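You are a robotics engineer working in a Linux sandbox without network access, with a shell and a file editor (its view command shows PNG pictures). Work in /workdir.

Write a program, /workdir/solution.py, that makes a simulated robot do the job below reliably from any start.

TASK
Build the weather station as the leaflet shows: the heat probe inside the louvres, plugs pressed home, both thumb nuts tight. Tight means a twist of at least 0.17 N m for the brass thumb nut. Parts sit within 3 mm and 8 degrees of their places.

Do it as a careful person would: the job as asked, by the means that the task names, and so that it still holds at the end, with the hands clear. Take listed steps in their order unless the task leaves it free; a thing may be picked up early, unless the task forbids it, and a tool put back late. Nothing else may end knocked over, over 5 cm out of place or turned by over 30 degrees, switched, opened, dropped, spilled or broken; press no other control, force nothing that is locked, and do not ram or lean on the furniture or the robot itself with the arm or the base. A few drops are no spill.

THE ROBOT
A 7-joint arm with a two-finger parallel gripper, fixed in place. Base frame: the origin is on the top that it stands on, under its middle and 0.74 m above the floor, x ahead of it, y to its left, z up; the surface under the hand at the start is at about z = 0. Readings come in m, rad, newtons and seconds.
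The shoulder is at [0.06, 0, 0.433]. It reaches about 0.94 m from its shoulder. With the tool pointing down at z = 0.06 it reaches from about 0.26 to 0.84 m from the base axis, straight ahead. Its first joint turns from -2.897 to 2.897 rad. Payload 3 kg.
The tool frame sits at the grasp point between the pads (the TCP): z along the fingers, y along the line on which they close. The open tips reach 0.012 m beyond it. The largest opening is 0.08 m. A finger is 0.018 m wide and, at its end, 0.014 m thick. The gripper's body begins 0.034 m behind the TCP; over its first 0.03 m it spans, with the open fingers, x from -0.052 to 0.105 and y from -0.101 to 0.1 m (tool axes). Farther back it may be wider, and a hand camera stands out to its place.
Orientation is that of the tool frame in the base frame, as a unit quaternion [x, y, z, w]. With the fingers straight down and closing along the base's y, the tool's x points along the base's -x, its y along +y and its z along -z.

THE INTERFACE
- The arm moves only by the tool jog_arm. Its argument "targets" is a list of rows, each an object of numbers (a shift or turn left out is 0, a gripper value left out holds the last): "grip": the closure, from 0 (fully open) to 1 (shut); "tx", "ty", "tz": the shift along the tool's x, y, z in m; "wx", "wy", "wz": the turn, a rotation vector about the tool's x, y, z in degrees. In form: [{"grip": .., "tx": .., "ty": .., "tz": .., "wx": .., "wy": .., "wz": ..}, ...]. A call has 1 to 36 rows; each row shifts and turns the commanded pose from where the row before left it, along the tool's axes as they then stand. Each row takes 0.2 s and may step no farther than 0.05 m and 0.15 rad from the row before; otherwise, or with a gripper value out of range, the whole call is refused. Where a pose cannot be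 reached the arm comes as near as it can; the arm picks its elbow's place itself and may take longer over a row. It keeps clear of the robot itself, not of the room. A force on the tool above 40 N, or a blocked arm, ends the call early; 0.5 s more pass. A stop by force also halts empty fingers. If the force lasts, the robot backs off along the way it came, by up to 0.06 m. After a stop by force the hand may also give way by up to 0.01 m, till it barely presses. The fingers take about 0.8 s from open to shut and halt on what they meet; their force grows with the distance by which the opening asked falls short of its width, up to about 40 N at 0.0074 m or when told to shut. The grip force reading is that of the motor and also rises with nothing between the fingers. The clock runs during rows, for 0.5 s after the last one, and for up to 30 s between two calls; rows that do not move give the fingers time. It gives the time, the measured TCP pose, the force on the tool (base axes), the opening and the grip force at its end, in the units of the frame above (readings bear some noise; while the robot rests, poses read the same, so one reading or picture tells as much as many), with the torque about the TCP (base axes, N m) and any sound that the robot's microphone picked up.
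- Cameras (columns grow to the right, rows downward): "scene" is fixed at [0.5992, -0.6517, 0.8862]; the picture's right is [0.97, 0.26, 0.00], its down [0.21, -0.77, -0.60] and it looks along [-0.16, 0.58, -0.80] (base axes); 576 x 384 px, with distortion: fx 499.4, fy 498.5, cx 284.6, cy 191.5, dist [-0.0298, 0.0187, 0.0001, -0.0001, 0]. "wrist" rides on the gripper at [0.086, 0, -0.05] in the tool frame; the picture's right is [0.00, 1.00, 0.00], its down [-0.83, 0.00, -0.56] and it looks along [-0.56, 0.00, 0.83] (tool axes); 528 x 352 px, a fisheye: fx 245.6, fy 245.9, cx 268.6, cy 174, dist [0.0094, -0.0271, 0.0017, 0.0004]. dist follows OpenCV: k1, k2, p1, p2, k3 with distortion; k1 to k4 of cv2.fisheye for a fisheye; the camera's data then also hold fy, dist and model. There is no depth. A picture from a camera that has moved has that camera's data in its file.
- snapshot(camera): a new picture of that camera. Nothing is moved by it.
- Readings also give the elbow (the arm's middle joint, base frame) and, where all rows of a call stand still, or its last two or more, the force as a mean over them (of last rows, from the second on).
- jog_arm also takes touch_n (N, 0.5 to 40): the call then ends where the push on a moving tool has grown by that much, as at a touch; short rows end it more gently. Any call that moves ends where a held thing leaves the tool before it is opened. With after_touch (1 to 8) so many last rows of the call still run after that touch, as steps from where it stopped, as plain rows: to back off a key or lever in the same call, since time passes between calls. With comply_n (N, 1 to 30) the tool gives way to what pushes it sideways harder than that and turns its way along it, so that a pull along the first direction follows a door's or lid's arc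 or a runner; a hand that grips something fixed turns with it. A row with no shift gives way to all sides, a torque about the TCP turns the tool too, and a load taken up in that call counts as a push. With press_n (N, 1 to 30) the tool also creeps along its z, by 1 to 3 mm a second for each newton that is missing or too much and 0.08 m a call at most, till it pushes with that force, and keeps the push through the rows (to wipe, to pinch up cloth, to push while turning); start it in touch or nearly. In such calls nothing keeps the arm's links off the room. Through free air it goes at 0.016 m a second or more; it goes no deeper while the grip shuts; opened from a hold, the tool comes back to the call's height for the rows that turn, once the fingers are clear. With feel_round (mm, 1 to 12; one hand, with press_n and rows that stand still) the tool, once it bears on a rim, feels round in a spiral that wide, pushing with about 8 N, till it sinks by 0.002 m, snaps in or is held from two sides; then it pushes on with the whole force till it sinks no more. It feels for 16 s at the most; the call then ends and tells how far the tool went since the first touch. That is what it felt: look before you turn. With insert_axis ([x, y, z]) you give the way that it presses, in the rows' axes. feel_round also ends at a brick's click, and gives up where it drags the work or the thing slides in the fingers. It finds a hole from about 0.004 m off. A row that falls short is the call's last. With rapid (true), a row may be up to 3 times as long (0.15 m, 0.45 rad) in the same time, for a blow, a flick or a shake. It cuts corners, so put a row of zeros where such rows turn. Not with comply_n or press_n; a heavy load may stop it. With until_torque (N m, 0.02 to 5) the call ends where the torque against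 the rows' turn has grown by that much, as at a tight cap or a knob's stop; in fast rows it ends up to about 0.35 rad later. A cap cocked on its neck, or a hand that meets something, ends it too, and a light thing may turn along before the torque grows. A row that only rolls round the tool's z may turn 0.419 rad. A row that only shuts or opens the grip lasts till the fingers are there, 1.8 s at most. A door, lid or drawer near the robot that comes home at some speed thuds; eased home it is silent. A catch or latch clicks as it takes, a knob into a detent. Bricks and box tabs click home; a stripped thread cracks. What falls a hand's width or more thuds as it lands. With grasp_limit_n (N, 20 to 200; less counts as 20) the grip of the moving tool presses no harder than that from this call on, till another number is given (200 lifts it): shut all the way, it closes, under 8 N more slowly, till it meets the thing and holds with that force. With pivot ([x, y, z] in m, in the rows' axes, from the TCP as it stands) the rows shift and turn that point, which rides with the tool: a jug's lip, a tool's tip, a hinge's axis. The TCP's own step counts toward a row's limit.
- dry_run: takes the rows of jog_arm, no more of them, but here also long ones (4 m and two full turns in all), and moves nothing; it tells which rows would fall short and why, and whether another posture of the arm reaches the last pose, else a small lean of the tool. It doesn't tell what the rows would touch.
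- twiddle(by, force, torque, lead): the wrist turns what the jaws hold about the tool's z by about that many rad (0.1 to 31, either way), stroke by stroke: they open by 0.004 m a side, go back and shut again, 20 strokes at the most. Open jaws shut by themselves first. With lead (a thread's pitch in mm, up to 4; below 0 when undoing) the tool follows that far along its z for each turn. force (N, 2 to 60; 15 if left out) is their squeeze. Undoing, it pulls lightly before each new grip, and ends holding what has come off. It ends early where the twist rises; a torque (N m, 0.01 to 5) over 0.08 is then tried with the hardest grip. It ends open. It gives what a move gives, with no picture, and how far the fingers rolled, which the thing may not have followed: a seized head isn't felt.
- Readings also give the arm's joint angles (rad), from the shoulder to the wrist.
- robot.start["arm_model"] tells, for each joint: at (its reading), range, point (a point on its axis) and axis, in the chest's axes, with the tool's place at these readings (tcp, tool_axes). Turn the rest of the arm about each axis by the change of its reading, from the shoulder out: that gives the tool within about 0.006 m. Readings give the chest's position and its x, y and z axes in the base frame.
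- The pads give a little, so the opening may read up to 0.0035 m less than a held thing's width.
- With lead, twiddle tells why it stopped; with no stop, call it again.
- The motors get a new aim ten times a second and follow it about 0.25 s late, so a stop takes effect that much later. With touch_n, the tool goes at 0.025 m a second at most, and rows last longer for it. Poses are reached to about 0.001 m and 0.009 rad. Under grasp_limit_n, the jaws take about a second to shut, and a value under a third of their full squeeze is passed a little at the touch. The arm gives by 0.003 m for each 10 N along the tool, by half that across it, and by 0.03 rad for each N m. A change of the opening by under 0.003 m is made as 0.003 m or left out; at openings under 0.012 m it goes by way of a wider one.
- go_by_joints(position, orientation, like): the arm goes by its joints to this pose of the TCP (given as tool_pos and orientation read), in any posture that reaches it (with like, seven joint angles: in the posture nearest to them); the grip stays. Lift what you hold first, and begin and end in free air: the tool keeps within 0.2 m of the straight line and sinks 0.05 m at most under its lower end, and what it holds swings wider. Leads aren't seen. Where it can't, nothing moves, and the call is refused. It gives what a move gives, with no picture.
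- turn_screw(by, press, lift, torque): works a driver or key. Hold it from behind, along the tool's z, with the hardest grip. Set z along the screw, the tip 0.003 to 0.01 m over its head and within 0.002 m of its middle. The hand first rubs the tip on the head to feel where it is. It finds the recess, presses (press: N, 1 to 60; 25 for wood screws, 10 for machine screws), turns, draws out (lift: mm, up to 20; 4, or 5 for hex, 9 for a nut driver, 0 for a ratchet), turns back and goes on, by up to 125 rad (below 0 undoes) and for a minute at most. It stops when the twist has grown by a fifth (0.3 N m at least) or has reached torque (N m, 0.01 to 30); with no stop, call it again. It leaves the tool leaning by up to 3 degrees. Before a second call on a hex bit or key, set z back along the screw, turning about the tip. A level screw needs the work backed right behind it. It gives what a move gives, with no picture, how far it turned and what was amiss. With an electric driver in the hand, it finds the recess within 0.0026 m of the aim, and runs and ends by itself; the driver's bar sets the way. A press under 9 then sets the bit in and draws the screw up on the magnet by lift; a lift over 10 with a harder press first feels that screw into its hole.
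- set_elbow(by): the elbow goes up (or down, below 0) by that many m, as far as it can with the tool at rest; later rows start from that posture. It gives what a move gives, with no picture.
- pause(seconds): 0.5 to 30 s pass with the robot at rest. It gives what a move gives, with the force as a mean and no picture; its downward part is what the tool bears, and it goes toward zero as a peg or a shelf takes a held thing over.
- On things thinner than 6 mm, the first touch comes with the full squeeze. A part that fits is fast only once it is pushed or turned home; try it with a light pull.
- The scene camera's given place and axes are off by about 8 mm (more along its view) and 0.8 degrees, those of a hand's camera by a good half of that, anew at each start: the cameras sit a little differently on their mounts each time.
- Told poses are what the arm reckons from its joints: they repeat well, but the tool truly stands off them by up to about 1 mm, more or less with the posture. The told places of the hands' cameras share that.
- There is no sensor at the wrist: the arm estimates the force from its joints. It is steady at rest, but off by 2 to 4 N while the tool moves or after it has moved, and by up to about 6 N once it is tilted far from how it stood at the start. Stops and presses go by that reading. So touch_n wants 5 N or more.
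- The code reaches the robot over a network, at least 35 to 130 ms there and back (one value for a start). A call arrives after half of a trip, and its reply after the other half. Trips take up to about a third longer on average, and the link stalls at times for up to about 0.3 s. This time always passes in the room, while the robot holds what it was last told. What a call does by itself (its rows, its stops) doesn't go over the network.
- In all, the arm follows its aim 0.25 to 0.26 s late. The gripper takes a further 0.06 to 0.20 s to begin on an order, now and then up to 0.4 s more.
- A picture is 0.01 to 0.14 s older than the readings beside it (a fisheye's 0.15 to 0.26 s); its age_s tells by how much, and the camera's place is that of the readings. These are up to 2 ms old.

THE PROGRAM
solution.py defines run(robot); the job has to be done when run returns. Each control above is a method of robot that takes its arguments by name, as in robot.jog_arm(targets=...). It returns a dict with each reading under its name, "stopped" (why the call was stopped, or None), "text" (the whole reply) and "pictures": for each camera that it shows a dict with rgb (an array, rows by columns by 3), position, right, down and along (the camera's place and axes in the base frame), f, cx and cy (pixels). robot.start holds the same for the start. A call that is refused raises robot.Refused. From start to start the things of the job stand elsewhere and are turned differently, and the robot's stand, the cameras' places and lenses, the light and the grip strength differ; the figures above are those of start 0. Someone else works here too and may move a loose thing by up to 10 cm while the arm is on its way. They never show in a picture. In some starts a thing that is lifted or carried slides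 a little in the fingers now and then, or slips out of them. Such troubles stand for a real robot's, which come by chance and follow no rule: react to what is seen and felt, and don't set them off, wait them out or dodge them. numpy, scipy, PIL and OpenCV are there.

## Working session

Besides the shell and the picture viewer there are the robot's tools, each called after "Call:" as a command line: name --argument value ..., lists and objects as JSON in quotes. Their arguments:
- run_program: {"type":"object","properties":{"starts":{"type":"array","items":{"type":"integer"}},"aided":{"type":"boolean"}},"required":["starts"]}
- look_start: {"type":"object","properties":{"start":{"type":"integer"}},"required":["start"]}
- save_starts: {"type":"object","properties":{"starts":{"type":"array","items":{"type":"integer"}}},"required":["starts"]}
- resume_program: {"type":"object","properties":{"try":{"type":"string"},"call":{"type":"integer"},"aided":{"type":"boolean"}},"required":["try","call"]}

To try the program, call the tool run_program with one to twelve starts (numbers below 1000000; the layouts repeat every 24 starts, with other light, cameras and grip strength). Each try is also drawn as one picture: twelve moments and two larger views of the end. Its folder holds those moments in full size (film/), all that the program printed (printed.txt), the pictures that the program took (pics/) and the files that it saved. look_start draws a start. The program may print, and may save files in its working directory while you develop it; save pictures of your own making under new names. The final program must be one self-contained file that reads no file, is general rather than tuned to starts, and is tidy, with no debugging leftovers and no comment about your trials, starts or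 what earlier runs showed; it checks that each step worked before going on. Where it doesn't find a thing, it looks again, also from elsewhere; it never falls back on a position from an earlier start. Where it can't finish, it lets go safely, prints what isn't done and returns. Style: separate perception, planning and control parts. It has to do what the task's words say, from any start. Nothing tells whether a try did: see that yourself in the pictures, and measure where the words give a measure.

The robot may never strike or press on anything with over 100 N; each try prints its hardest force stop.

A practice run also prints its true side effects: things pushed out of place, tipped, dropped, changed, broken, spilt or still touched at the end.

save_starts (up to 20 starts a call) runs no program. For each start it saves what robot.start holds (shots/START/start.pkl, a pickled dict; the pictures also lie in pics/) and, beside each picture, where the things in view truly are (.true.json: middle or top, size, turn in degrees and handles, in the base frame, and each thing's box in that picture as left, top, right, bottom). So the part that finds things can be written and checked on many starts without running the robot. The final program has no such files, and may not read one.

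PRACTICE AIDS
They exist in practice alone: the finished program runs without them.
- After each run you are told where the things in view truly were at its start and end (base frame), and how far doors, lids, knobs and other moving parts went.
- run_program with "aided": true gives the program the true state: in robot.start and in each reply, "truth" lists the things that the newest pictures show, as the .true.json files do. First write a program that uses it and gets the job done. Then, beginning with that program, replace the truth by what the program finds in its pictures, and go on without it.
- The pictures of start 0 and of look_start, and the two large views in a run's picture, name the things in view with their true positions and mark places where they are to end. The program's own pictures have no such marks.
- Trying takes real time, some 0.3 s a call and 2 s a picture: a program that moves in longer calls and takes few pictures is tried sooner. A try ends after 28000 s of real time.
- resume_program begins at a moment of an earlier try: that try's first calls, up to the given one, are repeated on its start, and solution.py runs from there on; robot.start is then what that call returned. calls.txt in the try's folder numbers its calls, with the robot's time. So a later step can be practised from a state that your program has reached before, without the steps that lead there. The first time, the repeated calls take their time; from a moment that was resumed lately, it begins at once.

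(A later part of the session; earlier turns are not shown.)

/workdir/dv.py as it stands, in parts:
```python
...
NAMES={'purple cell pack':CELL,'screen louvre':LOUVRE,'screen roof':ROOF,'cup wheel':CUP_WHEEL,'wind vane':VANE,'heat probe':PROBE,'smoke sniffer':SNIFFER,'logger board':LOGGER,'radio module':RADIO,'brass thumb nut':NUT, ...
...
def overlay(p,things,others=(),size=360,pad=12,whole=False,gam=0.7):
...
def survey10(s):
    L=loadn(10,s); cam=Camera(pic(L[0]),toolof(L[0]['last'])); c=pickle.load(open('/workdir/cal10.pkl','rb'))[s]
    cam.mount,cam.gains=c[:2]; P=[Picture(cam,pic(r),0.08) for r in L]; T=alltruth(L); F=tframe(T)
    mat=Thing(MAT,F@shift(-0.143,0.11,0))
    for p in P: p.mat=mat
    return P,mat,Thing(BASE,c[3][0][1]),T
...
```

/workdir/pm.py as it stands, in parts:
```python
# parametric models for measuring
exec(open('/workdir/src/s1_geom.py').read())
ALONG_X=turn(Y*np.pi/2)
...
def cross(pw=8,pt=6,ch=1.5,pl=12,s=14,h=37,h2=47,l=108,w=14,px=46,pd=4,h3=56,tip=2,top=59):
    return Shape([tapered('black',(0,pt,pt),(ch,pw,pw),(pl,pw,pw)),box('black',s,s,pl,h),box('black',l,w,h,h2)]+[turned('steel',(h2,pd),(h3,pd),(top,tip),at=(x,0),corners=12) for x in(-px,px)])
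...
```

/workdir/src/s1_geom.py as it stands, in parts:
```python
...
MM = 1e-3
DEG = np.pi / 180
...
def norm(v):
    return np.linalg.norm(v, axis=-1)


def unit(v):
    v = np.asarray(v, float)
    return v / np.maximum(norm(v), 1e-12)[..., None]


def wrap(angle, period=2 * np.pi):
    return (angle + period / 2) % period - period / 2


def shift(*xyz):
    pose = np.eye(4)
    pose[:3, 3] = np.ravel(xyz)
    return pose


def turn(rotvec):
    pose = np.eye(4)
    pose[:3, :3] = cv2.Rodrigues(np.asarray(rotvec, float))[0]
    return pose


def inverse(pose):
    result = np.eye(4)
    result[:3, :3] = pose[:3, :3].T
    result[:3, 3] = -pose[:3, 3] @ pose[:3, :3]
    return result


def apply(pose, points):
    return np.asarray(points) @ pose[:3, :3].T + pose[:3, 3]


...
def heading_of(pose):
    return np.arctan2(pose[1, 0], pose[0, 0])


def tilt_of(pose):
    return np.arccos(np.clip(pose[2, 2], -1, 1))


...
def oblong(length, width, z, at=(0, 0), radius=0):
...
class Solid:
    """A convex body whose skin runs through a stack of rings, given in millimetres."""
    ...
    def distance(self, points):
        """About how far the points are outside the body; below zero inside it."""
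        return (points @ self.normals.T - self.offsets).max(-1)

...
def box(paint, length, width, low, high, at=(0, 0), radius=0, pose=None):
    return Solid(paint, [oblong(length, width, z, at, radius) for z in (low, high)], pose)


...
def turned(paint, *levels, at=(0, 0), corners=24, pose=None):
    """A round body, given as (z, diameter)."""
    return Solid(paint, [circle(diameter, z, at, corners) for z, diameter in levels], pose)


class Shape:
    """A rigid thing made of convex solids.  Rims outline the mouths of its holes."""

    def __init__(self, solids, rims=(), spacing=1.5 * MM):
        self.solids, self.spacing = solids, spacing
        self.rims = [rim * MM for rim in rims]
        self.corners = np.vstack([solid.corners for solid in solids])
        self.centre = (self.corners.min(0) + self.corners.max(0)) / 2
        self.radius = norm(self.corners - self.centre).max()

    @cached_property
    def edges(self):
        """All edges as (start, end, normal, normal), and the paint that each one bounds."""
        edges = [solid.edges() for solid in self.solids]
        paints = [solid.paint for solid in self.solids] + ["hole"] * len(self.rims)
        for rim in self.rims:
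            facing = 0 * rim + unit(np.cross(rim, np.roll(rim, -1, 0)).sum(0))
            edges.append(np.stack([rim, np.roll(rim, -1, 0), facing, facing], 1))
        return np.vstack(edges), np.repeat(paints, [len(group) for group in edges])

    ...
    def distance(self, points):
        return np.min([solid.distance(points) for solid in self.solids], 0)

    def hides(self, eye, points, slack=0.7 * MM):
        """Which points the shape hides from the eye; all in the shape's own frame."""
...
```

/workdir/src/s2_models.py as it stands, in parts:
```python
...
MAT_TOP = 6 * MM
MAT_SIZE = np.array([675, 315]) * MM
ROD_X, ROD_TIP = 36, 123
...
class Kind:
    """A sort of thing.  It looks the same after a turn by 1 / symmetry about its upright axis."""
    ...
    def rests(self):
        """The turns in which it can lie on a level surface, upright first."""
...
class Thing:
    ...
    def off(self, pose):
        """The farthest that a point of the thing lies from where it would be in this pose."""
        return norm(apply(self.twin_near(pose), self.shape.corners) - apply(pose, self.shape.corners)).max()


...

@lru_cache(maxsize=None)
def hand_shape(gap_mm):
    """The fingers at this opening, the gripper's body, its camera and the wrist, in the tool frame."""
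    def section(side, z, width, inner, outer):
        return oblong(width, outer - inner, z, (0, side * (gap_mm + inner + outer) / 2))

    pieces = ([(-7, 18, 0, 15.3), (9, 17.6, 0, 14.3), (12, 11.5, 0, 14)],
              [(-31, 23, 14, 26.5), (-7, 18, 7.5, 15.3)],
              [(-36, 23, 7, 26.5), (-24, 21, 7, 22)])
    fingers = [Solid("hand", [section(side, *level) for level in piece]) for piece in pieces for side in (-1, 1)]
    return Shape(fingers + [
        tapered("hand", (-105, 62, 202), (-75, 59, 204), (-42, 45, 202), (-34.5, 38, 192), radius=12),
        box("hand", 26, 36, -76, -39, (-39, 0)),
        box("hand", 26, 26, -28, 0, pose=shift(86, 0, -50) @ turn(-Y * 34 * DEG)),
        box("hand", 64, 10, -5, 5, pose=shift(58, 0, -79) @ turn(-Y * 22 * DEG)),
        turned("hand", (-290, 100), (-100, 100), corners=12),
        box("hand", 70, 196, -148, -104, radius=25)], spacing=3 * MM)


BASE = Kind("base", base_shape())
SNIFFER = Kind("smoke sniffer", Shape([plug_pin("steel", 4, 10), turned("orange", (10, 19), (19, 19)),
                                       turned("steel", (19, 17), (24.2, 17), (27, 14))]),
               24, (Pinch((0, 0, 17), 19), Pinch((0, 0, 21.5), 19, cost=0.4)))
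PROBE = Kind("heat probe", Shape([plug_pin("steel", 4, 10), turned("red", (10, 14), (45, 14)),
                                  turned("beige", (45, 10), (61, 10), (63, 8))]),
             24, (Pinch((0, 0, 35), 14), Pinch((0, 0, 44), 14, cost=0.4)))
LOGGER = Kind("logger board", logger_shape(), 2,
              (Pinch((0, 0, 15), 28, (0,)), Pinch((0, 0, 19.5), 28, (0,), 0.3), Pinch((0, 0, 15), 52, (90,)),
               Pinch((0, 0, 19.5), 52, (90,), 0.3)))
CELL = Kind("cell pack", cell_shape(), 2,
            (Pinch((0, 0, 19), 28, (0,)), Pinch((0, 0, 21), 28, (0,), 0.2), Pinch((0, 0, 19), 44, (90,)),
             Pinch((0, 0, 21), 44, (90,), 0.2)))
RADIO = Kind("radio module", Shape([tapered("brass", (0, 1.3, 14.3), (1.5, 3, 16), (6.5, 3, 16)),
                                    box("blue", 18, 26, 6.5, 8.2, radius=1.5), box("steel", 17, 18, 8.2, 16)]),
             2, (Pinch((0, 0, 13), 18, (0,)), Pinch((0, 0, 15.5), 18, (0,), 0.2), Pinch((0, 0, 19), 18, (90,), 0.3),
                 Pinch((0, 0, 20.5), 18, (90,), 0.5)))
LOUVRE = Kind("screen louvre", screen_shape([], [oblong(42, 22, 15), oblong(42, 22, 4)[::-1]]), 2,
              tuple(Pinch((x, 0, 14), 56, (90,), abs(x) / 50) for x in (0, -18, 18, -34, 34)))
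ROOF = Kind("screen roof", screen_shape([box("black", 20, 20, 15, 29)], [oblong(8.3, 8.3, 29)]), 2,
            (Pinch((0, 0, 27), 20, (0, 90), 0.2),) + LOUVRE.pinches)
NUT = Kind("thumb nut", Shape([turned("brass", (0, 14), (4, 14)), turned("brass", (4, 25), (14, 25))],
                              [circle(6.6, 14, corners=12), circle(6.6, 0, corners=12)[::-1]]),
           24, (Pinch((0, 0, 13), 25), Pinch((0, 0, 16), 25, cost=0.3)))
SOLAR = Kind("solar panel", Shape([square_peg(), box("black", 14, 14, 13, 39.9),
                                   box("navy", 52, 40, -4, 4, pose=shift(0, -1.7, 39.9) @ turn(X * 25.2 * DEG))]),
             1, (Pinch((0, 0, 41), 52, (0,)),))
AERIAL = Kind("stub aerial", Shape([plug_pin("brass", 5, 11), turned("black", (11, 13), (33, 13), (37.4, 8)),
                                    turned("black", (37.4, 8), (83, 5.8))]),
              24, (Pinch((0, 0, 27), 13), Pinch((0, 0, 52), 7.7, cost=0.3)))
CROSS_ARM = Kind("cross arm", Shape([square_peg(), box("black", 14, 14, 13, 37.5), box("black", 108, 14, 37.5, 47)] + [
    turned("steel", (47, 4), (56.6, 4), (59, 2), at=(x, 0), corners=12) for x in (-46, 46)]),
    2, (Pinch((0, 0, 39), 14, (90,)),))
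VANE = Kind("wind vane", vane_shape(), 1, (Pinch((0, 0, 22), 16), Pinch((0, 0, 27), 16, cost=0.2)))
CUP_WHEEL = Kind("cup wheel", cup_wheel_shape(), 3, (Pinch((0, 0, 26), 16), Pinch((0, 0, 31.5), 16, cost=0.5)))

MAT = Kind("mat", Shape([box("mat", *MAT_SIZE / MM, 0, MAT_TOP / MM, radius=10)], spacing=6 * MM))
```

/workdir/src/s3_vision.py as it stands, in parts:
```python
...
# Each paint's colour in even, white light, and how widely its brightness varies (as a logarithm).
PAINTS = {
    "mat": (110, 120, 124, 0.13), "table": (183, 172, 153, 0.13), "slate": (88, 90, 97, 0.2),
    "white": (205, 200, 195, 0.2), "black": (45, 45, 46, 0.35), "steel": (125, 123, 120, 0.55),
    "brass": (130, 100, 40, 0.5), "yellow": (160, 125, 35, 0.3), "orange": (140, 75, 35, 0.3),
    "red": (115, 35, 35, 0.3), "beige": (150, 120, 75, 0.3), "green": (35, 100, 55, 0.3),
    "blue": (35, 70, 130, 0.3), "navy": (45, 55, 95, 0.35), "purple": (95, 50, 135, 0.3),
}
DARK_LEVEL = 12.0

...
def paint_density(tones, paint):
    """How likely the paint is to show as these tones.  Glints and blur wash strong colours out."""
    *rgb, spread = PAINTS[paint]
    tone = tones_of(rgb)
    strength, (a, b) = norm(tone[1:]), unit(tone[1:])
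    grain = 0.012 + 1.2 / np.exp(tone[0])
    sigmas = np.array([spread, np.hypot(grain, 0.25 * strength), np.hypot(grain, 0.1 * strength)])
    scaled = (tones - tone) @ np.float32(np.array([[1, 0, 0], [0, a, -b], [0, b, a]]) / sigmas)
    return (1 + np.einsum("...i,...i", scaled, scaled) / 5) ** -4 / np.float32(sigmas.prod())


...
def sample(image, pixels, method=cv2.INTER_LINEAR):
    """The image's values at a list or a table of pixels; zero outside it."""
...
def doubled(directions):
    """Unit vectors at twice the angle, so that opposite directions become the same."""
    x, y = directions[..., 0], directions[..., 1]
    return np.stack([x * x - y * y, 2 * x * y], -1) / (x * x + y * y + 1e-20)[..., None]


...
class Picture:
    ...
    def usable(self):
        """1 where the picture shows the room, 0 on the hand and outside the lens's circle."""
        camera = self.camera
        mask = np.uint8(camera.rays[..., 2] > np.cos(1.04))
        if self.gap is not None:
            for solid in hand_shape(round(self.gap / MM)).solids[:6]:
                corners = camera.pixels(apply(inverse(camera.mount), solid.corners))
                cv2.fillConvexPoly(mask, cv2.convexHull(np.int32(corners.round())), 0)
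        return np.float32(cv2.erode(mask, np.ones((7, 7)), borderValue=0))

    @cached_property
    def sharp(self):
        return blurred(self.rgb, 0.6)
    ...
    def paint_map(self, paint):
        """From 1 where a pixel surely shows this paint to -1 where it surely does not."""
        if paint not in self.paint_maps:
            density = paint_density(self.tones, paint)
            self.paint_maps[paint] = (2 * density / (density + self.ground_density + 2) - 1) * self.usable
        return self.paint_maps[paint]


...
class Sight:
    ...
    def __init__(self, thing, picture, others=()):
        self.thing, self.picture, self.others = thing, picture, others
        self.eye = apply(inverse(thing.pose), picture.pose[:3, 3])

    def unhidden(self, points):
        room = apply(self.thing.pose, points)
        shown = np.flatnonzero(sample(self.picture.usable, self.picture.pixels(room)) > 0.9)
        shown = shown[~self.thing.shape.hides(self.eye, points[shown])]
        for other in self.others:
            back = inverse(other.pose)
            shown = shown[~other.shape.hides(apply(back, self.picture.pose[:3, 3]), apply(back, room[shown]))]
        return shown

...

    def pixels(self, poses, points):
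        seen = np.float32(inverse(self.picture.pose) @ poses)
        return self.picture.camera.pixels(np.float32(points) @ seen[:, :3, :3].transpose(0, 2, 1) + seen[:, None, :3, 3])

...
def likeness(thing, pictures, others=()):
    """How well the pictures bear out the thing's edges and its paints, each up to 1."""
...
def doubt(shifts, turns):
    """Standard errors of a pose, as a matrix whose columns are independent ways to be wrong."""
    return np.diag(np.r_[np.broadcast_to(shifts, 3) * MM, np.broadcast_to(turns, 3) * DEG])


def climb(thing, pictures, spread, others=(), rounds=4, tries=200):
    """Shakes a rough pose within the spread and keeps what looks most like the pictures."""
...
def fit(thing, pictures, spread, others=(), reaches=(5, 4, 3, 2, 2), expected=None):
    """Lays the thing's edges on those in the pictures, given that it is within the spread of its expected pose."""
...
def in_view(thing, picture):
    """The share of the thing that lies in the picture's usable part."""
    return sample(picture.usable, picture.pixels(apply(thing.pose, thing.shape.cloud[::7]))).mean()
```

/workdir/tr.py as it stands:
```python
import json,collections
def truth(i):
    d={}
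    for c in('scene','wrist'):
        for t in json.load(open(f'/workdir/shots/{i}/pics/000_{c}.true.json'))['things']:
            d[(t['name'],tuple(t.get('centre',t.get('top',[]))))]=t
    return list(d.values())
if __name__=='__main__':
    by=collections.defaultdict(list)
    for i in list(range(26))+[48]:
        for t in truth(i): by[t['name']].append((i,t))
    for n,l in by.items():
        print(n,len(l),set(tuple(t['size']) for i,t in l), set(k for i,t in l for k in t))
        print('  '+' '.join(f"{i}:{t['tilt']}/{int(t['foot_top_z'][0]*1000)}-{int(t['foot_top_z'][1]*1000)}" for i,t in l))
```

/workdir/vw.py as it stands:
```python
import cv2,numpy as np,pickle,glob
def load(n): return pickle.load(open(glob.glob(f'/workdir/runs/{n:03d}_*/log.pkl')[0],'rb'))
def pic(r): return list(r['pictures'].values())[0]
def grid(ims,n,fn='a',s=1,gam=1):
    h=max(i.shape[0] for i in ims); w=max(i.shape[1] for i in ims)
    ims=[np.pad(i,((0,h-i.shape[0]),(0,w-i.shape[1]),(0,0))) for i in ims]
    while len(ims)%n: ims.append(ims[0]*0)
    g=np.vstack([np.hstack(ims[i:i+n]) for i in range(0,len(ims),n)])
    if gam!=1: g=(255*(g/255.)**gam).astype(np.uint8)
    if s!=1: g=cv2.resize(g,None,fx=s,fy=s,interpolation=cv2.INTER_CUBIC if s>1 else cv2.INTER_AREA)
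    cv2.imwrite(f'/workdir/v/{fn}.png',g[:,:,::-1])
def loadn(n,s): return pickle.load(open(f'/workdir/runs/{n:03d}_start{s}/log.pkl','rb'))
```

View /workdir/v/a.png

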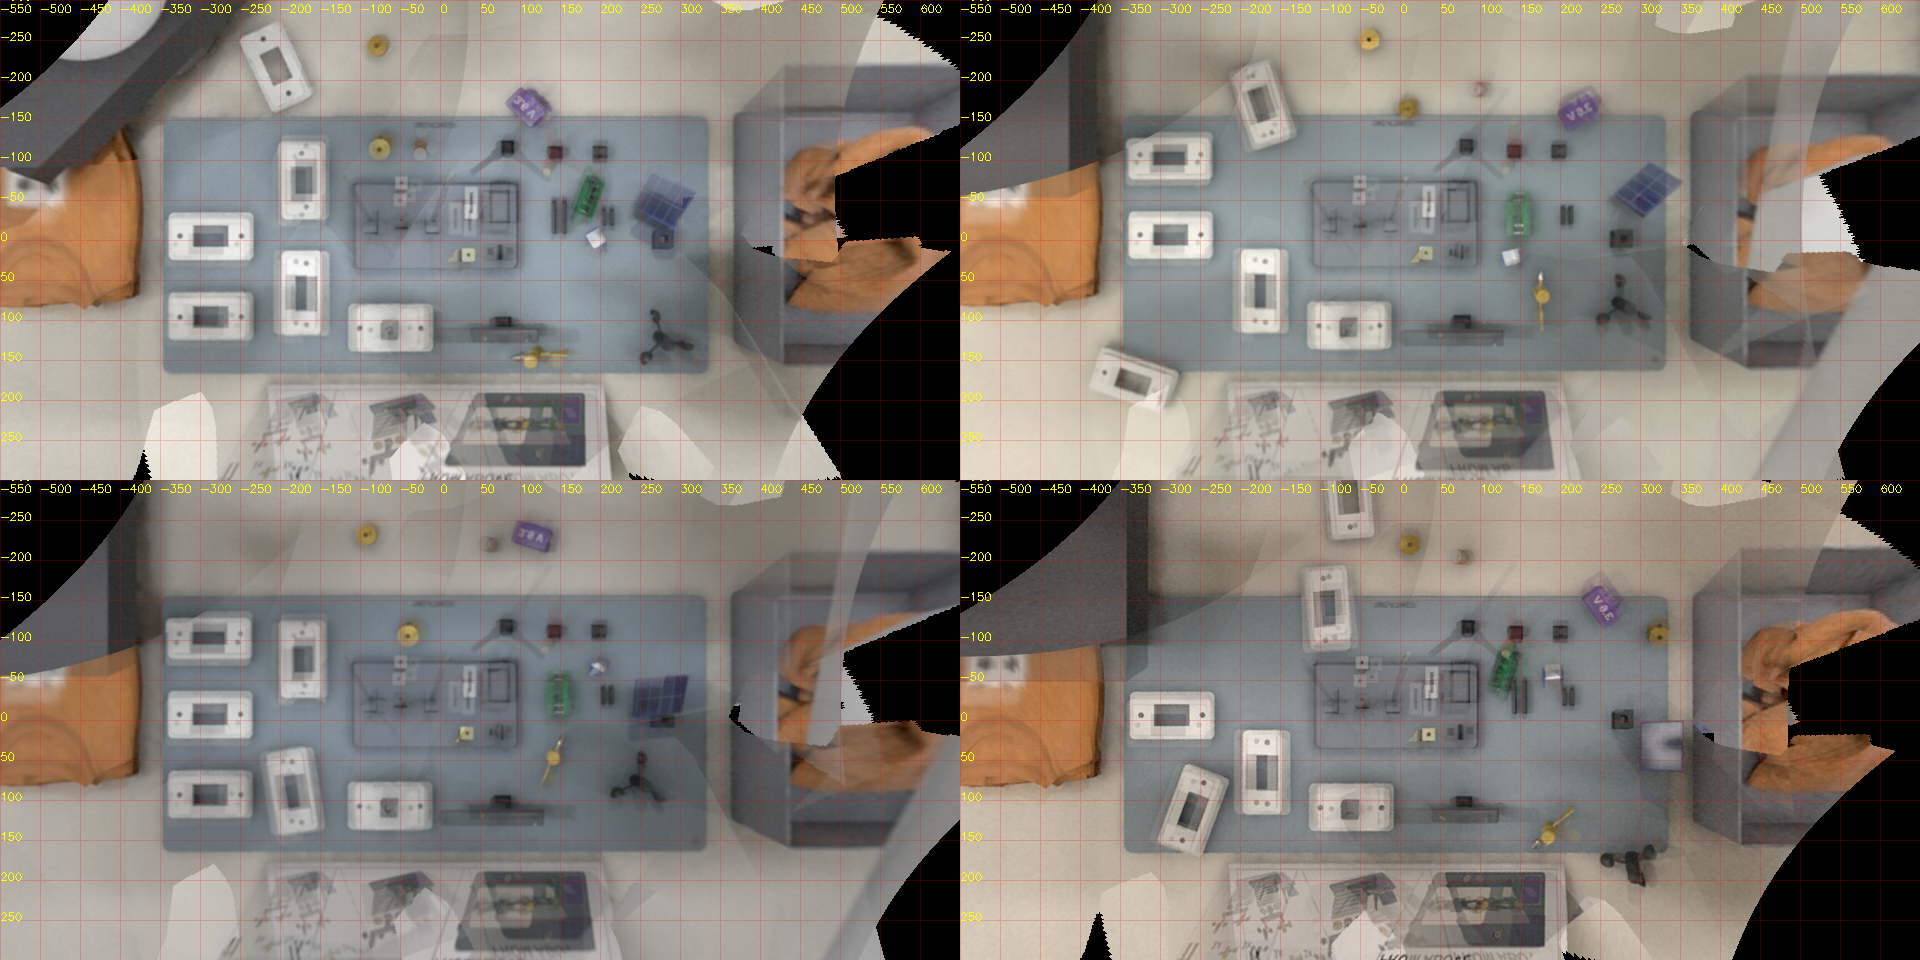

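View /workdir/v/b.png

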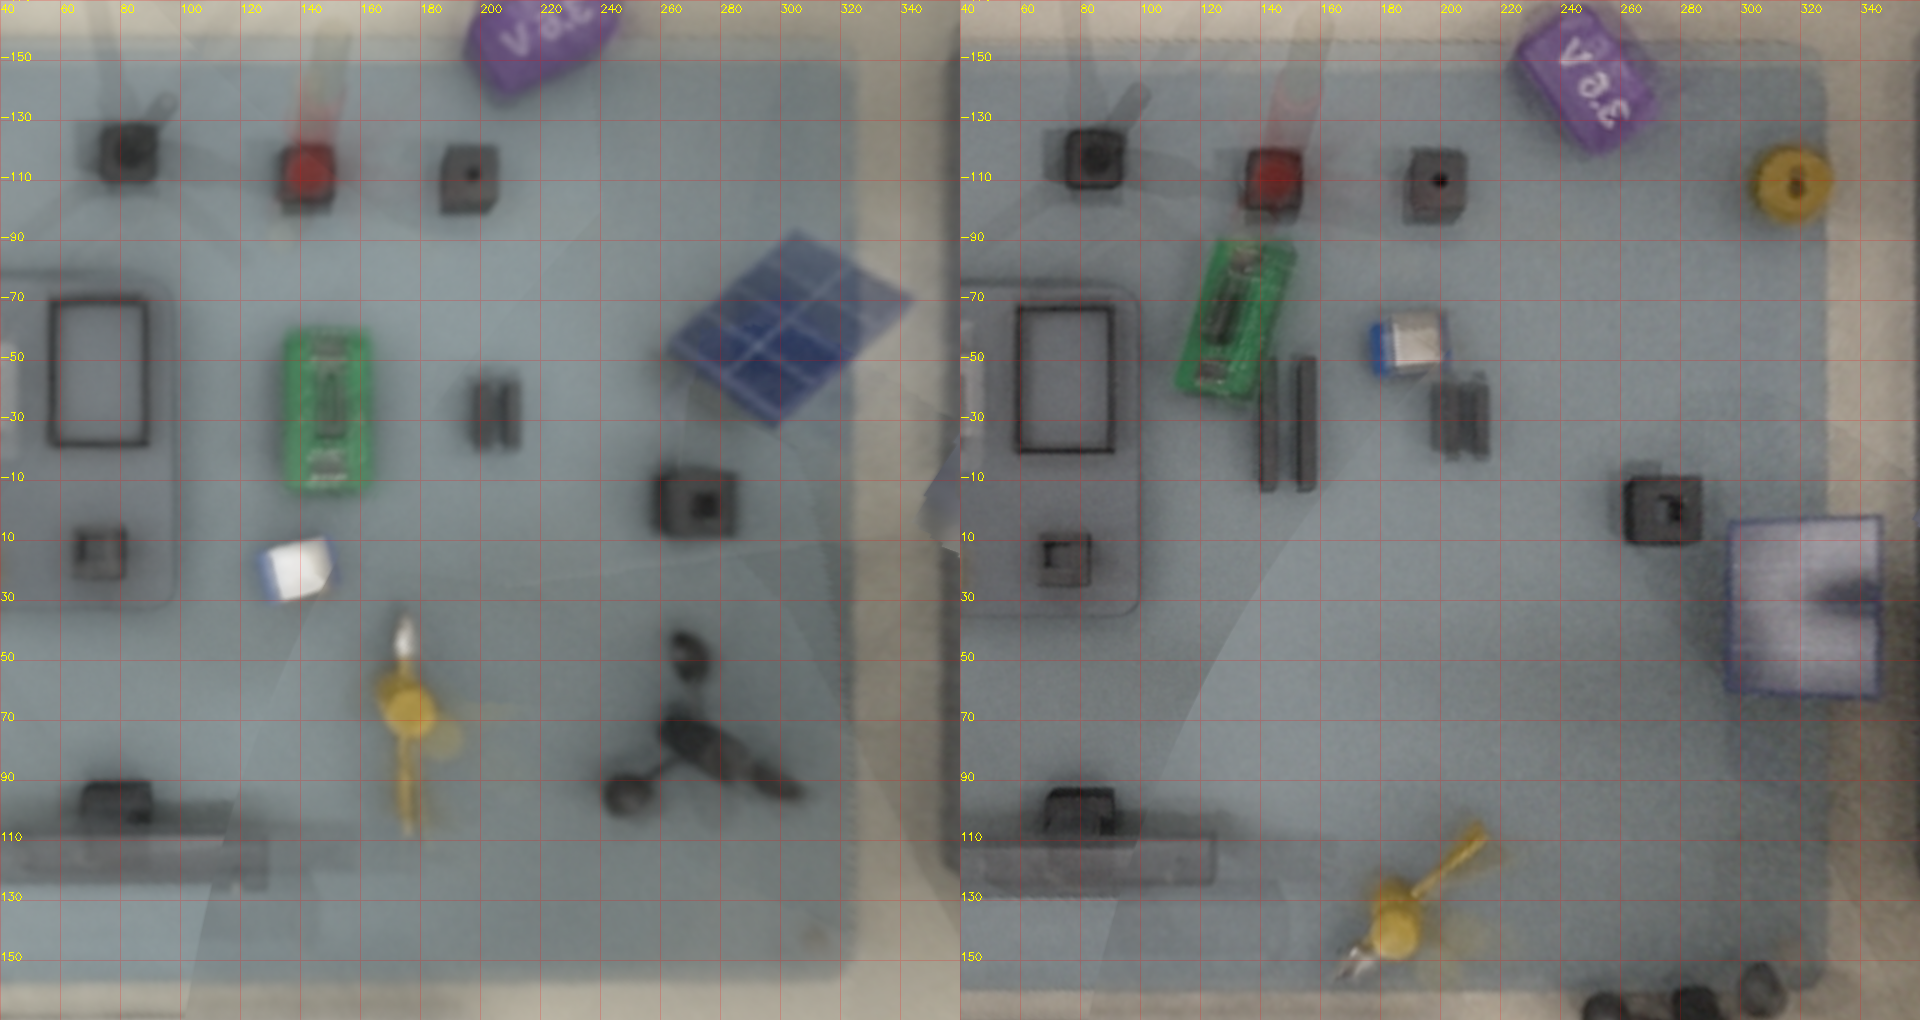

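```bash
cd /workdir && python - <<'E'
import re
s=open('src/s2_models.py').read()
s=s.replace("np.array([675, 315])","np.array([680, 320])")
s=s[:s.index('MAT = Kind')]+'''# The mat, and in its frame the holders that are fixed to it and the room that is kept free around it.
MAT = Kind("mat", Shape([box("mat", *MAT_SIZE / MM, 0, MAT_TOP / MM, radius=10)], spacing=6 * MM))
HOLDERS = Kind("holders", Shape(
    [box("black", 18, 18, 6, 17, at) for at in ((90, -122), (150, -115), (205, -115))]
    + [box("black", 23, 23, 6, 20, at) for at in ((282, -5), (85, 100))]
    + [box("black", 6, 45, 6, 15, (155 + side * 6.5, -35)) for side in (-1, 1)]
    + [box("black", 6, 24, 6, 13.5, (213 + side * 5, -35)) for side in (-1, 1)]))
LEAFLET = Kind("leaflet", Shape([Solid("white", [oblong(424, 140, 0, (0, 243)), oblong(424, 8, 272, (0, 309))])],
                                spacing=5 * MM))
BIN = Kind("bin", Shape([box("slate", 240, 302, 0, 60, (486, 0))], spacing=4 * MM))
SHIRT = Kind("shirt", Shape([box("orange", 200, 250, 0, 25, (-466, -42))], spacing=5 * MM))
STAND = Kind("stand", Shape([box("black", 350, 400, 68, 100, (-25, 58)), turned("white", (0, 170), (380, 150), at=(40, 0))],
                            spacing=5 * MM))
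'''
open('src/s2_models.py','w').write(s)
s=open('src/s1_geom.py').read()
s+='''
    def marks_seen(self, eye):
        """Points on outlines and on creases that face the eye, each with its stretch of edge."""
        marks = self.marks
        facing = np.einsum("nij,nj->ni", marks["normals"], unit(eye - marks["point"]))
        outline = (facing[:, 0] > 0) != (facing[:, 1] > 0)
        chosen = np.flatnonzero(outline | (marks["sharp"] & (facing.min(1) > 0.1)))
        chosen = chosen[~self.hides(eye, marks["point"][chosen] + 0.05 * MM * unit(marks["normals"][chosen].sum(1)))]
        return marks["point"][chosen], marks["span"][chosen]

    def patches_seen(self, eye, count, least=0.2):
        """Up to so many points of the skin in view, their paints and how squarely they face the eye."""
        skin = self.skin
        facing = np.sum(skin["normal"] * unit(eye - skin["point"]), 1)
        chosen = np.flatnonzero(facing > least)
        chosen = chosen[::len(chosen) // count + 1]
        chosen = chosen[~self.hides(eye, skin["point"][chosen] + 0.3 * MM * skin["normal"][chosen])]
        return skin["point"][chosen], skin["paint"][chosen], facing[chosen]
'''
open('src/s1_geom.py','w').write(s)
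s=open('src/s3_vision.py').read()
a=s.index('PAINTS = {'); b=s.index('DARK_LEVEL =')
s=s[:a]+'''PAINTS = {
    "mat": (110, 120, 124, 0.13), "table": (183, 172, 153, 0.13), "slate": (95, 98, 104, 0.2),
    "white": (222, 214, 203, 0.2), "black": (52, 53, 54, 0.4), "steel": (125, 121, 116, 0.55),
    "brass": (135, 107, 48, 0.45), "yellow": (158, 125, 45, 0.3), "orange": (122, 78, 50, 0.3),
    "red": (95, 35, 33, 0.3), "beige": (125, 105, 68, 0.3), "green": (50, 112, 70, 0.3),
    "blue": (52, 74, 115, 0.3), "navy": (58, 65, 98, 0.4), "purple": (97, 64, 126, 0.35),
}
'''+s[b:]
s=s.replace('''    grain = 0.012 + 1.2 / np.exp(tone[0])
    sigmas = np.array([spread, np.hypot(grain, 0.25 * strength), np.hypot(grain, 0.1 * strength)])''','''    grain = 0.04 * spread + 1 / np.exp(tone[0])
    sigmas = np.array([spread, np.hypot(grain, min(spread, 0.3) * strength), np.hypot(grain, 0.07 * strength)])''')
a=s.index('        camera = self.camera\n        mask ='); b=s.index('    @cached_property\n    def sharp')
s=s[:a]+'''        camera = self.camera
        mask = np.uint8(camera.rays[..., 2] > np.cos(1.04))
        if self.gap is not None:
            rays = camera.rays[1::3, 1::3]
            front = Shape(hand_shape(round(self.gap / MM)).solids[:7])
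            hidden = front.hides(camera.mount[:3, 3], apply(camera.mount, rays.reshape(-1, 3)))
            mask &= cv2.resize(np.uint8(~hidden).reshape(rays.shape[:2]), tuple(camera.size))
        return np.float32(cv2.erode(mask, np.ones((7, 7)), borderValue=0))

'''+s[b:]
a=s.index('    def unhidden'); b=s.index('    def pixels(self, poses, points)')
s=s[:a]+'''    def unhidden(self, columns):
        room = apply(self.thing.pose, columns[0])
        shown = np.flatnonzero(sample(self.picture.usable, self.picture.pixels(room)) > 0.9)
        for other in self.others:
            back = inverse(other.pose)
            shown = shown[~other.shape.hides(apply(back, self.picture.pose[:3, 3]), apply(back, room[shown]))]
        return [column[shown] for column in columns]

    @cached_property
    def marks(self):
        return self.unhidden(self.thing.shape.marks_seen(self.eye))

    @cached_property
    def patches(self):
        return self.unhidden(self.thing.shape.patches_seen(self.eye, 150))

'''+s[b:]
s=s.replace('''        self.thing, self.picture, self.others = thing, picture, others
        self.eye = apply(inverse(thing.pose), picture.pose[:3, 3])
''','''        self.thing, self.picture = thing, picture
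        eye, centre = picture.pose[:3, 3], thing.centre
        self.eye = apply(inverse(thing.pose), eye)
        offsets = np.reshape([other.centre - eye for other in others], (-1, 3))
        aside = norm(np.cross(offsets, unit(centre - eye)))
        self.others = [other for other, gap in zip(others, aside) if gap < other.shape.radius + thing.shape.radius]
''')
s+='''

@lru_cache(maxsize=None)
def stencils(kind, rest):
    """For each heading of a kind that lies in this way: its pose, skin points, paints, level edges and their ways."""
    shape, lying = kind.shape, kind.rests[rest]
    lying = shift(-apply(lying, shape.centre) * [1, 1, 0] - Z * apply(lying, shape.corners)[:, 2].min()) @ lying
    eye = apply(inverse(lying), [0.01, 0.02, 50])
    skin, paints, _ = shape.patches_seen(eye, 160, least=-0.1)
    marks, spans = shape.marks_seen(eye)
    lengths = np.cumsum(norm((spans @ lying[:3, :3].T)[:, :2]))
    chosen = np.searchsorted(lengths, np.linspace(0, lengths[-1], 70, endpoint=False))
    sweep = 2 * np.pi / (kind.symmetry if abs(lying[2, 2]) > 0.999 else 1)
    headings = np.linspace(0, sweep, int(sweep * shape.radius / (4 * MM)) + 1, endpoint=False)
    poses = [turn(Z * heading) @ lying for heading in headings]
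    return [(pose, apply(pose, skin), paints, apply(pose, marks[chosen]), doubled(spans[chosen] @ pose[:2, :3].T))
            for pose in poses]


class Ballot:
    """Pools what pictures say about each small cell of the space over a piece of the table.

    A cell keeps its paint or its edge only if the pictures agree about it, which they do on real
    surfaces.  Stencils of a part that are slid through the cells then tell where it may lie.
    """
    CELL = np.array([3, 3, 7]) * MM
    LAYERS = 10

    def __init__(self, pictures, frame, half_size):
        self.pictures = pictures
        self.frame = frame @ shift(-half_size[0], -half_size[1], 0)
        self.counts = np.r_[np.int32(2 * np.asarray(half_size) / self.CELL[:2]), self.LAYERS]
        self.cells = np.float32(np.indices(self.counts).reshape(3, self.counts[0], -1).transpose(1, 2, 0) + Z)
        self.cells = np.float32(apply(self.frame, self.cells * self.CELL))
        self.channels = [paint for paint in PAINTS if paint not in ("mat", "table")]
        self.votes = np.zeros((len(self.channels) + 2,) + self.cells.shape[:2], np.float32)
        total = 0.1
        for picture in pictures:
            pixels = picture.pixels(self.cells)
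            weight = np.minimum(0.25 / norm(self.cells - np.float32(picture.pose[:3, 3])), 1.3) ** 3
            for votes, paint in zip(self.votes, self.channels):
                votes += weight * sample(picture.paint_map(paint), pixels)
            edges = sample(picture.soft_edge_map, pixels)
            x_way, y_way = (way.reshape(pixels.shape) for way in np.gradient(pixels.reshape(*self.counts, 2), axis=(0, 1)))
            for votes, ways in zip(self.votes[-2:], ((x_way, y_way), (x_way + y_way, x_way - y_way))):
                votes += weight * np.einsum("ijk,ijk->ij", edges, doubled(ways[0]) - doubled(ways[1])) / 2
            total = total + weight * sample(picture.usable, pixels)
        self.votes /= total

    def strike_out(self, thing):
        """Takes back the votes that a known thing accounts for."""
        near = np.nonzero(norm(self.cells - np.float32(thing.centre)) < thing.shape.radius + 4 * MM)
        inside = thing.shape.distance(apply(inverse(thing.pose), self.cells[near])) < 4 * MM
        self.votes[:-2, near[0][inside], near[1][inside]] = -1
        self.votes[-2:, near[0][inside], near[1][inside]] = 0

    def terms(self, stencil):
        """Where in the votes the stencil looks, counted from its own cell, and what each look weighs."""
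        _, skin, paints, marks, ways = stencil
        names, which, counts = np.unique(paints, return_inverse=True, return_counts=True)
        channels = np.r_[np.array([self.channels.index(name) for name in names])[which],
                         np.repeat([len(self.channels), len(self.channels) + 1], len(marks))]
        x, y, z = np.int32(np.round((np.vstack([skin, marks, marks]) + Z * 4 * MM) / self.CELL - Z)).T
        places = ((channels * self.counts[0] + x) * self.counts[1] + y) * self.LAYERS + np.clip(z, 0, self.LAYERS - 1)
        shares = counts[which] ** -0.5
        return places, np.float32(np.r_[0.5 * shares / shares.sum(), 2.5 * ways.T.ravel() / len(marks)])

    def tally(self, spots, places, weights):
        return self.votes.take(spots[:, None] * self.LAYERS + places, mode="clip") @ weights

    def guesses(self, kind, rests, count):
        """The likeliest poses of a part of this kind, as (score, thing), unlike each other and best first."""
        rim = int(0.8 * kind.shape.radius / self.CELL[0])
        spots = np.arange(self.counts[0] * self.counts[1]).reshape(self.counts[:2])[rim:-rim, rim:-rim].ravel()
        entries = []
        for rest in rests:
            terms = [self.terms(stencil) for stencil in stencils(kind, rest)]
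            places, weights = map(np.concatenate, zip(*terms))
            few = np.random.default_rng(0).permutation(len(places))[:200]
            likely = spots[np.argsort(-self.tally(spots, places[few], weights[few]))[:1500]]
            for stencil, term in zip(stencils(kind, rest), terms):
                scores = self.tally(likely, *term)
                entries += [(scores[k], likely[k], stencil[0]) for k in np.argsort(-scores)[:300 // len(terms) + 4]]
        guesses = []
        for score, spot, pose in sorted(entries, key=lambda entry: -entry[0])[:400]:
            thing = Thing(kind, self.frame @ shift(*np.array(divmod(spot, self.counts[1])) * self.CELL[0], 4 * MM) @ pose)
            if all(thing.off(other.pose) > 9 * MM + 0.1 * kind.shape.radius for _, other in guesses):
                guesses.append((score, thing))
                if len(guesses) == count:
                    break
        return guesses


def nearest_pictures(thing, pictures, count=4):
    showing = [picture for picture in pictures if in_view(thing, picture) > 0.6]
    return sorted(showing, key=lambda picture: norm(picture.pose[:3, 3] - thing.centre))[:count]


def merit(thing, pictures, others):
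    return likeness(thing, pictures, others) @ [1, 0.3]


def sharpen(thing, pictures, others):
    """The pose that a rough guess comes to when it is fitted to the pictures."""
    swing = min(5 * MM / thing.shape.radius / DEG, 12)
    return fit(climb(thing, pictures, doubt(2.2, swing), others), pictures, doubt(4, 2 * swing), others, (4, 3, 2, 2))


def find(kind, ballot, others):
    """The best match in the ballot for a part of this kind, and its merit."""
    best = (-1, None)
    guesses = ballot.guesses(kind, [0], 4) + ballot.guesses(kind, range(1, len(kind.rests)), 4)
    for score, guess in guesses:
        pictures = nearest_pictures(guess, ballot.pictures)
        if pictures and score > max(score for score, _ in guesses) - 0.25:
            thing = sharpen(guess, pictures, others)
            best = max(best, (merit(thing, pictures, others), thing), key=lambda entry: entry[0])
    return best
'''
open('src/s3_vision.py','w').write(s)
s=open('dv.py').read().replace("shift(-0.143,0.11,0)","shift(-0.15,0.115,0)")
s+='''
def against(t,T):
    c=[u for u in T if NAMES.get(u['name']) is t.kind]
    if not c: return 'no truth'
    u=min(c,key=lambda u:norm(t.centre-u['centre'])); z=apply(t.pose,t.shape.corners)[:,2]
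    return f"d={((t.centre-u['centre'])*1000).round(1)} yaw {wrap(heading_of(t.pose)/DEG-u['yaw'],360/t.kind.symmetry):.1f} tilt {tilt_of(t.pose)/DEG:.1f}/{u['tilt']} foot {(z.min()-u['foot_top_z'][0])*1000:.1f}"
ORDER=[ROOF]+[LOUVRE]*5+[CELL,LOGGER,SOLAR,PROBE,VANE,NUT,NUT,CROSS_ARM,CUP_WHEEL,AERIAL,SNIFFER,RADIO]
'''
open('dv.py','w').write(s)
E
cat > t.py <<'E'
from dv import *
for s in map(int,sys.argv[1:]):
    P,mat,base,T=survey10(s); t0=time.time()
    B=Ballot(P,mat.pose@shift(0,-0.07,0),(0.48,0.37)); print('ballot',time.time()-t0)
    K=[Thing(k,mat.pose) for k in(HOLDERS,LEAFLET,BIN,SHIRT)]+[Thing(STAND,np.eye(4))]
    for k in K: B.strike_out(k)
    print([(round(float(a),2),round(t.off(base.pose),3)) for a,t in B.guesses(BASE,[0],3)],time.time()-t0); K.append(base); B.strike_out(base)
    for k in ORDER:
        m,t=find(k,B,K); V=nearest_pictures(t,P); l=likeness(t,V,K); K.append(t); B.strike_out(t)
        print(k.name,l,against(t,T),'next',find(k,B,K)[0].round(2),round(time.time()-t0))
    grid([overlay(P[i],[mat]+K,size=1.8,whole=True) for i in (1,3,4,6)],2,f'a{s}')
E
python t.py 0 > o0.txt & python t.py 3 > o1.txt; wait; cat o0.txt o1.txt
```

```text
ballot 4.917041301727295
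[(0.73, np.float64(0.006)), (0.33, np.float64(0.478)), (0.31, np.float64(0.25))] 5.883223056793213
screen roof [0.729 0.955] d=[ 1.5  0.7 -1. ] yaw 0.1 tilt 0.9/0 foot -0.8 next 0.89 10
screen louvre [0.764 0.982] d=[1.4 0.3 0.1] yaw -0.1 tilt 0.5/0 foot 0.4 next 0.99 13
screen louvre [0.703 0.954] d=[0.7 0.3 0.4] yaw -0.0 tilt 0.5/0 foot 0.5 next 0.99 17
screen louvre [0.697 0.962] d=[0.8 1.  0.7] yaw 0.0 tilt 0.2/0 foot 1.0 next 0.98 20
screen louvre [0.7   0.939] d=[ 1.1  0.8 -0.5] yaw -0.3 tilt 1.2/0 foot -0.6 next 0.89 23
screen louvre [0.668 0.727] d=[0.9 0.1 0.3] yaw -0.1 tilt 0.6/0 foot 0.4 next 0.37 25
cell pack [0.799 0.851] d=[0.3 0.3 0.5] yaw -2.0 tilt 9.5/10 foot 1.3 next 0.65 28
logger board [0.644 0.396] d=[ 1.  -0.6  0.7] yaw -0.5 tilt 32.3/33 foot 7.1 next 0.0 31
solar panel [0.594 0.927] no truth next 0.08 34
heat probe [0.616 0.848] d=[1.  0.1 0.3] yaw -3.9 tilt 0.3/0 foot 0.8 next 0.4 35
wind vane [0.495 0.582] d=[ 1.4  0.5 -0.4] yaw -179.9 tilt 3.8/0 foot -0.9 next 0.29 39
thumb nut [0.85  0.896] d=[ 1.2 -0.2  0.2] yaw 3.6 tilt 1.6/0 foot 0.0 next 1.13 40
thumb nut [0.855 0.905] d=[ 0.3  0.3 -0.1] yaw -5.7 tilt 3.1/0 foot -0.5 next 1.12 42
cross arm [0.479 0.684] d=[-3.6 10.4 -8.6] yaw 8.1 tilt 23.4/0 foot -7.1 next 0.64 46
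cup wheel [0.541 0.824] d=[  9.2 -11.5   0.9] yaw -0.8 tilt 2.3/0 foot 0.3 next 0.0 48
stub aerial [0.581 0.868] d=[ 0.4  0.4 -2.6] yaw 7.4 tilt 0.1/0 foot -2.1 next 0.55 50
smoke sniffer [0.548 0.837] d=[ 0.4  0.9 -0.6] yaw 5.4 tilt 1.3/0 foot -1.1 next 0.63 53
radio module [0.481 0.533] d=[ 1.  -0.6  1. ] yaw -0.4 tilt 5.2/0 foot 0.8 next 0.32 55
ballot 4.859225273132324
[(0.88, np.float64(0.004)), (0.26, np.float64(0.194)), (0.23, np.float64(0.038))] 5.830740690231323
screen roof [0.712 0.965] d=[ 1.4  1.  -1.6] yaw 0.1 tilt 0.7/0 foot -1.3 next 0.83 10
screen louvre [0.683 0.925] d=[ 1.8  0.1 -0. ] yaw 0.4 tilt 1.2/0 foot 0.1 next 0.95 13
screen louvre [0.666 0.947] d=[ 1.6 -0.2  0.3] yaw -0.2 tilt 0.3/0 foot 0.7 next 0.94 15
screen louvre [0.658 0.956] d=[1.9 0.2 0.3] yaw 0.0 tilt 1.1/0 foot 0.1 next 0.89 18
screen louvre [0.678 0.723] d=[ 1.1  0.8 -0.3] yaw 0.3 tilt 4.4/5 foot 0.9 next 0.88 22
screen louvre [0.651 0.747] d=[ 1.   0.2 -0.9] yaw 0.3 tilt 0.6/0 foot -0.6 next 0.87 25
cell pack [0.759 0.854] d=[ 1.4  0.3 -0.1] yaw -0.1 tilt 2.9/0 foot -1.0 next 0.26 27
logger board [0.614 0.508] d=[1.6 0.6 0.1] yaw 0.2 tilt 32.9/33 foot 6.7 next 0.53 30
solar panel [0.469 0.455] no truth next 0.36 34
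heat probe [0.537 0.839] d=[ 1.5  0.4 -0.9] yaw 3.2 tilt 0.3/0 foot -0.4 next 0.36 35
wind vane [0.526 0.832] d=[ 1.7  0.1 -0.1] yaw -179.6 tilt 3.3/0 foot -0.5 next 0.22 39
thumb nut [0.825 0.935] d=[ 1.1  0.4 -1. ] yaw -6.1 tilt 1.9/0 foot -1.2 next 0.97 41
thumb nut [0.708 0.859] d=[ 1.4  0.4 -0.4] yaw -3.4 tilt 1.6/0 foot -0.6 next 1.11 42
cross arm [0.35  0.848] d=[-9.5  6.4 -9.2] yaw 15.4 tilt 40.6/0 foot -7.7 next 0.25 46
cup wheel [0.184 0.507] d=[-687.1 -372.5   14.5] yaw 19.6 tilt 130.6/31 foot 28.7 next 0.28 49
stub aerial [0.622 0.796] no truth next 0.52 52
smoke sniffer [0.595 0.077] d=[ 1.7  0.2 -0.9] yaw 3.0 tilt 0.6/0 foot -1.4 next 0.48 55
radio module [0.526 0.635] d=[1.5 0.3 0.1] yaw 0.7 tilt 1.0/0 foot 0.0 next 0.46 57
```

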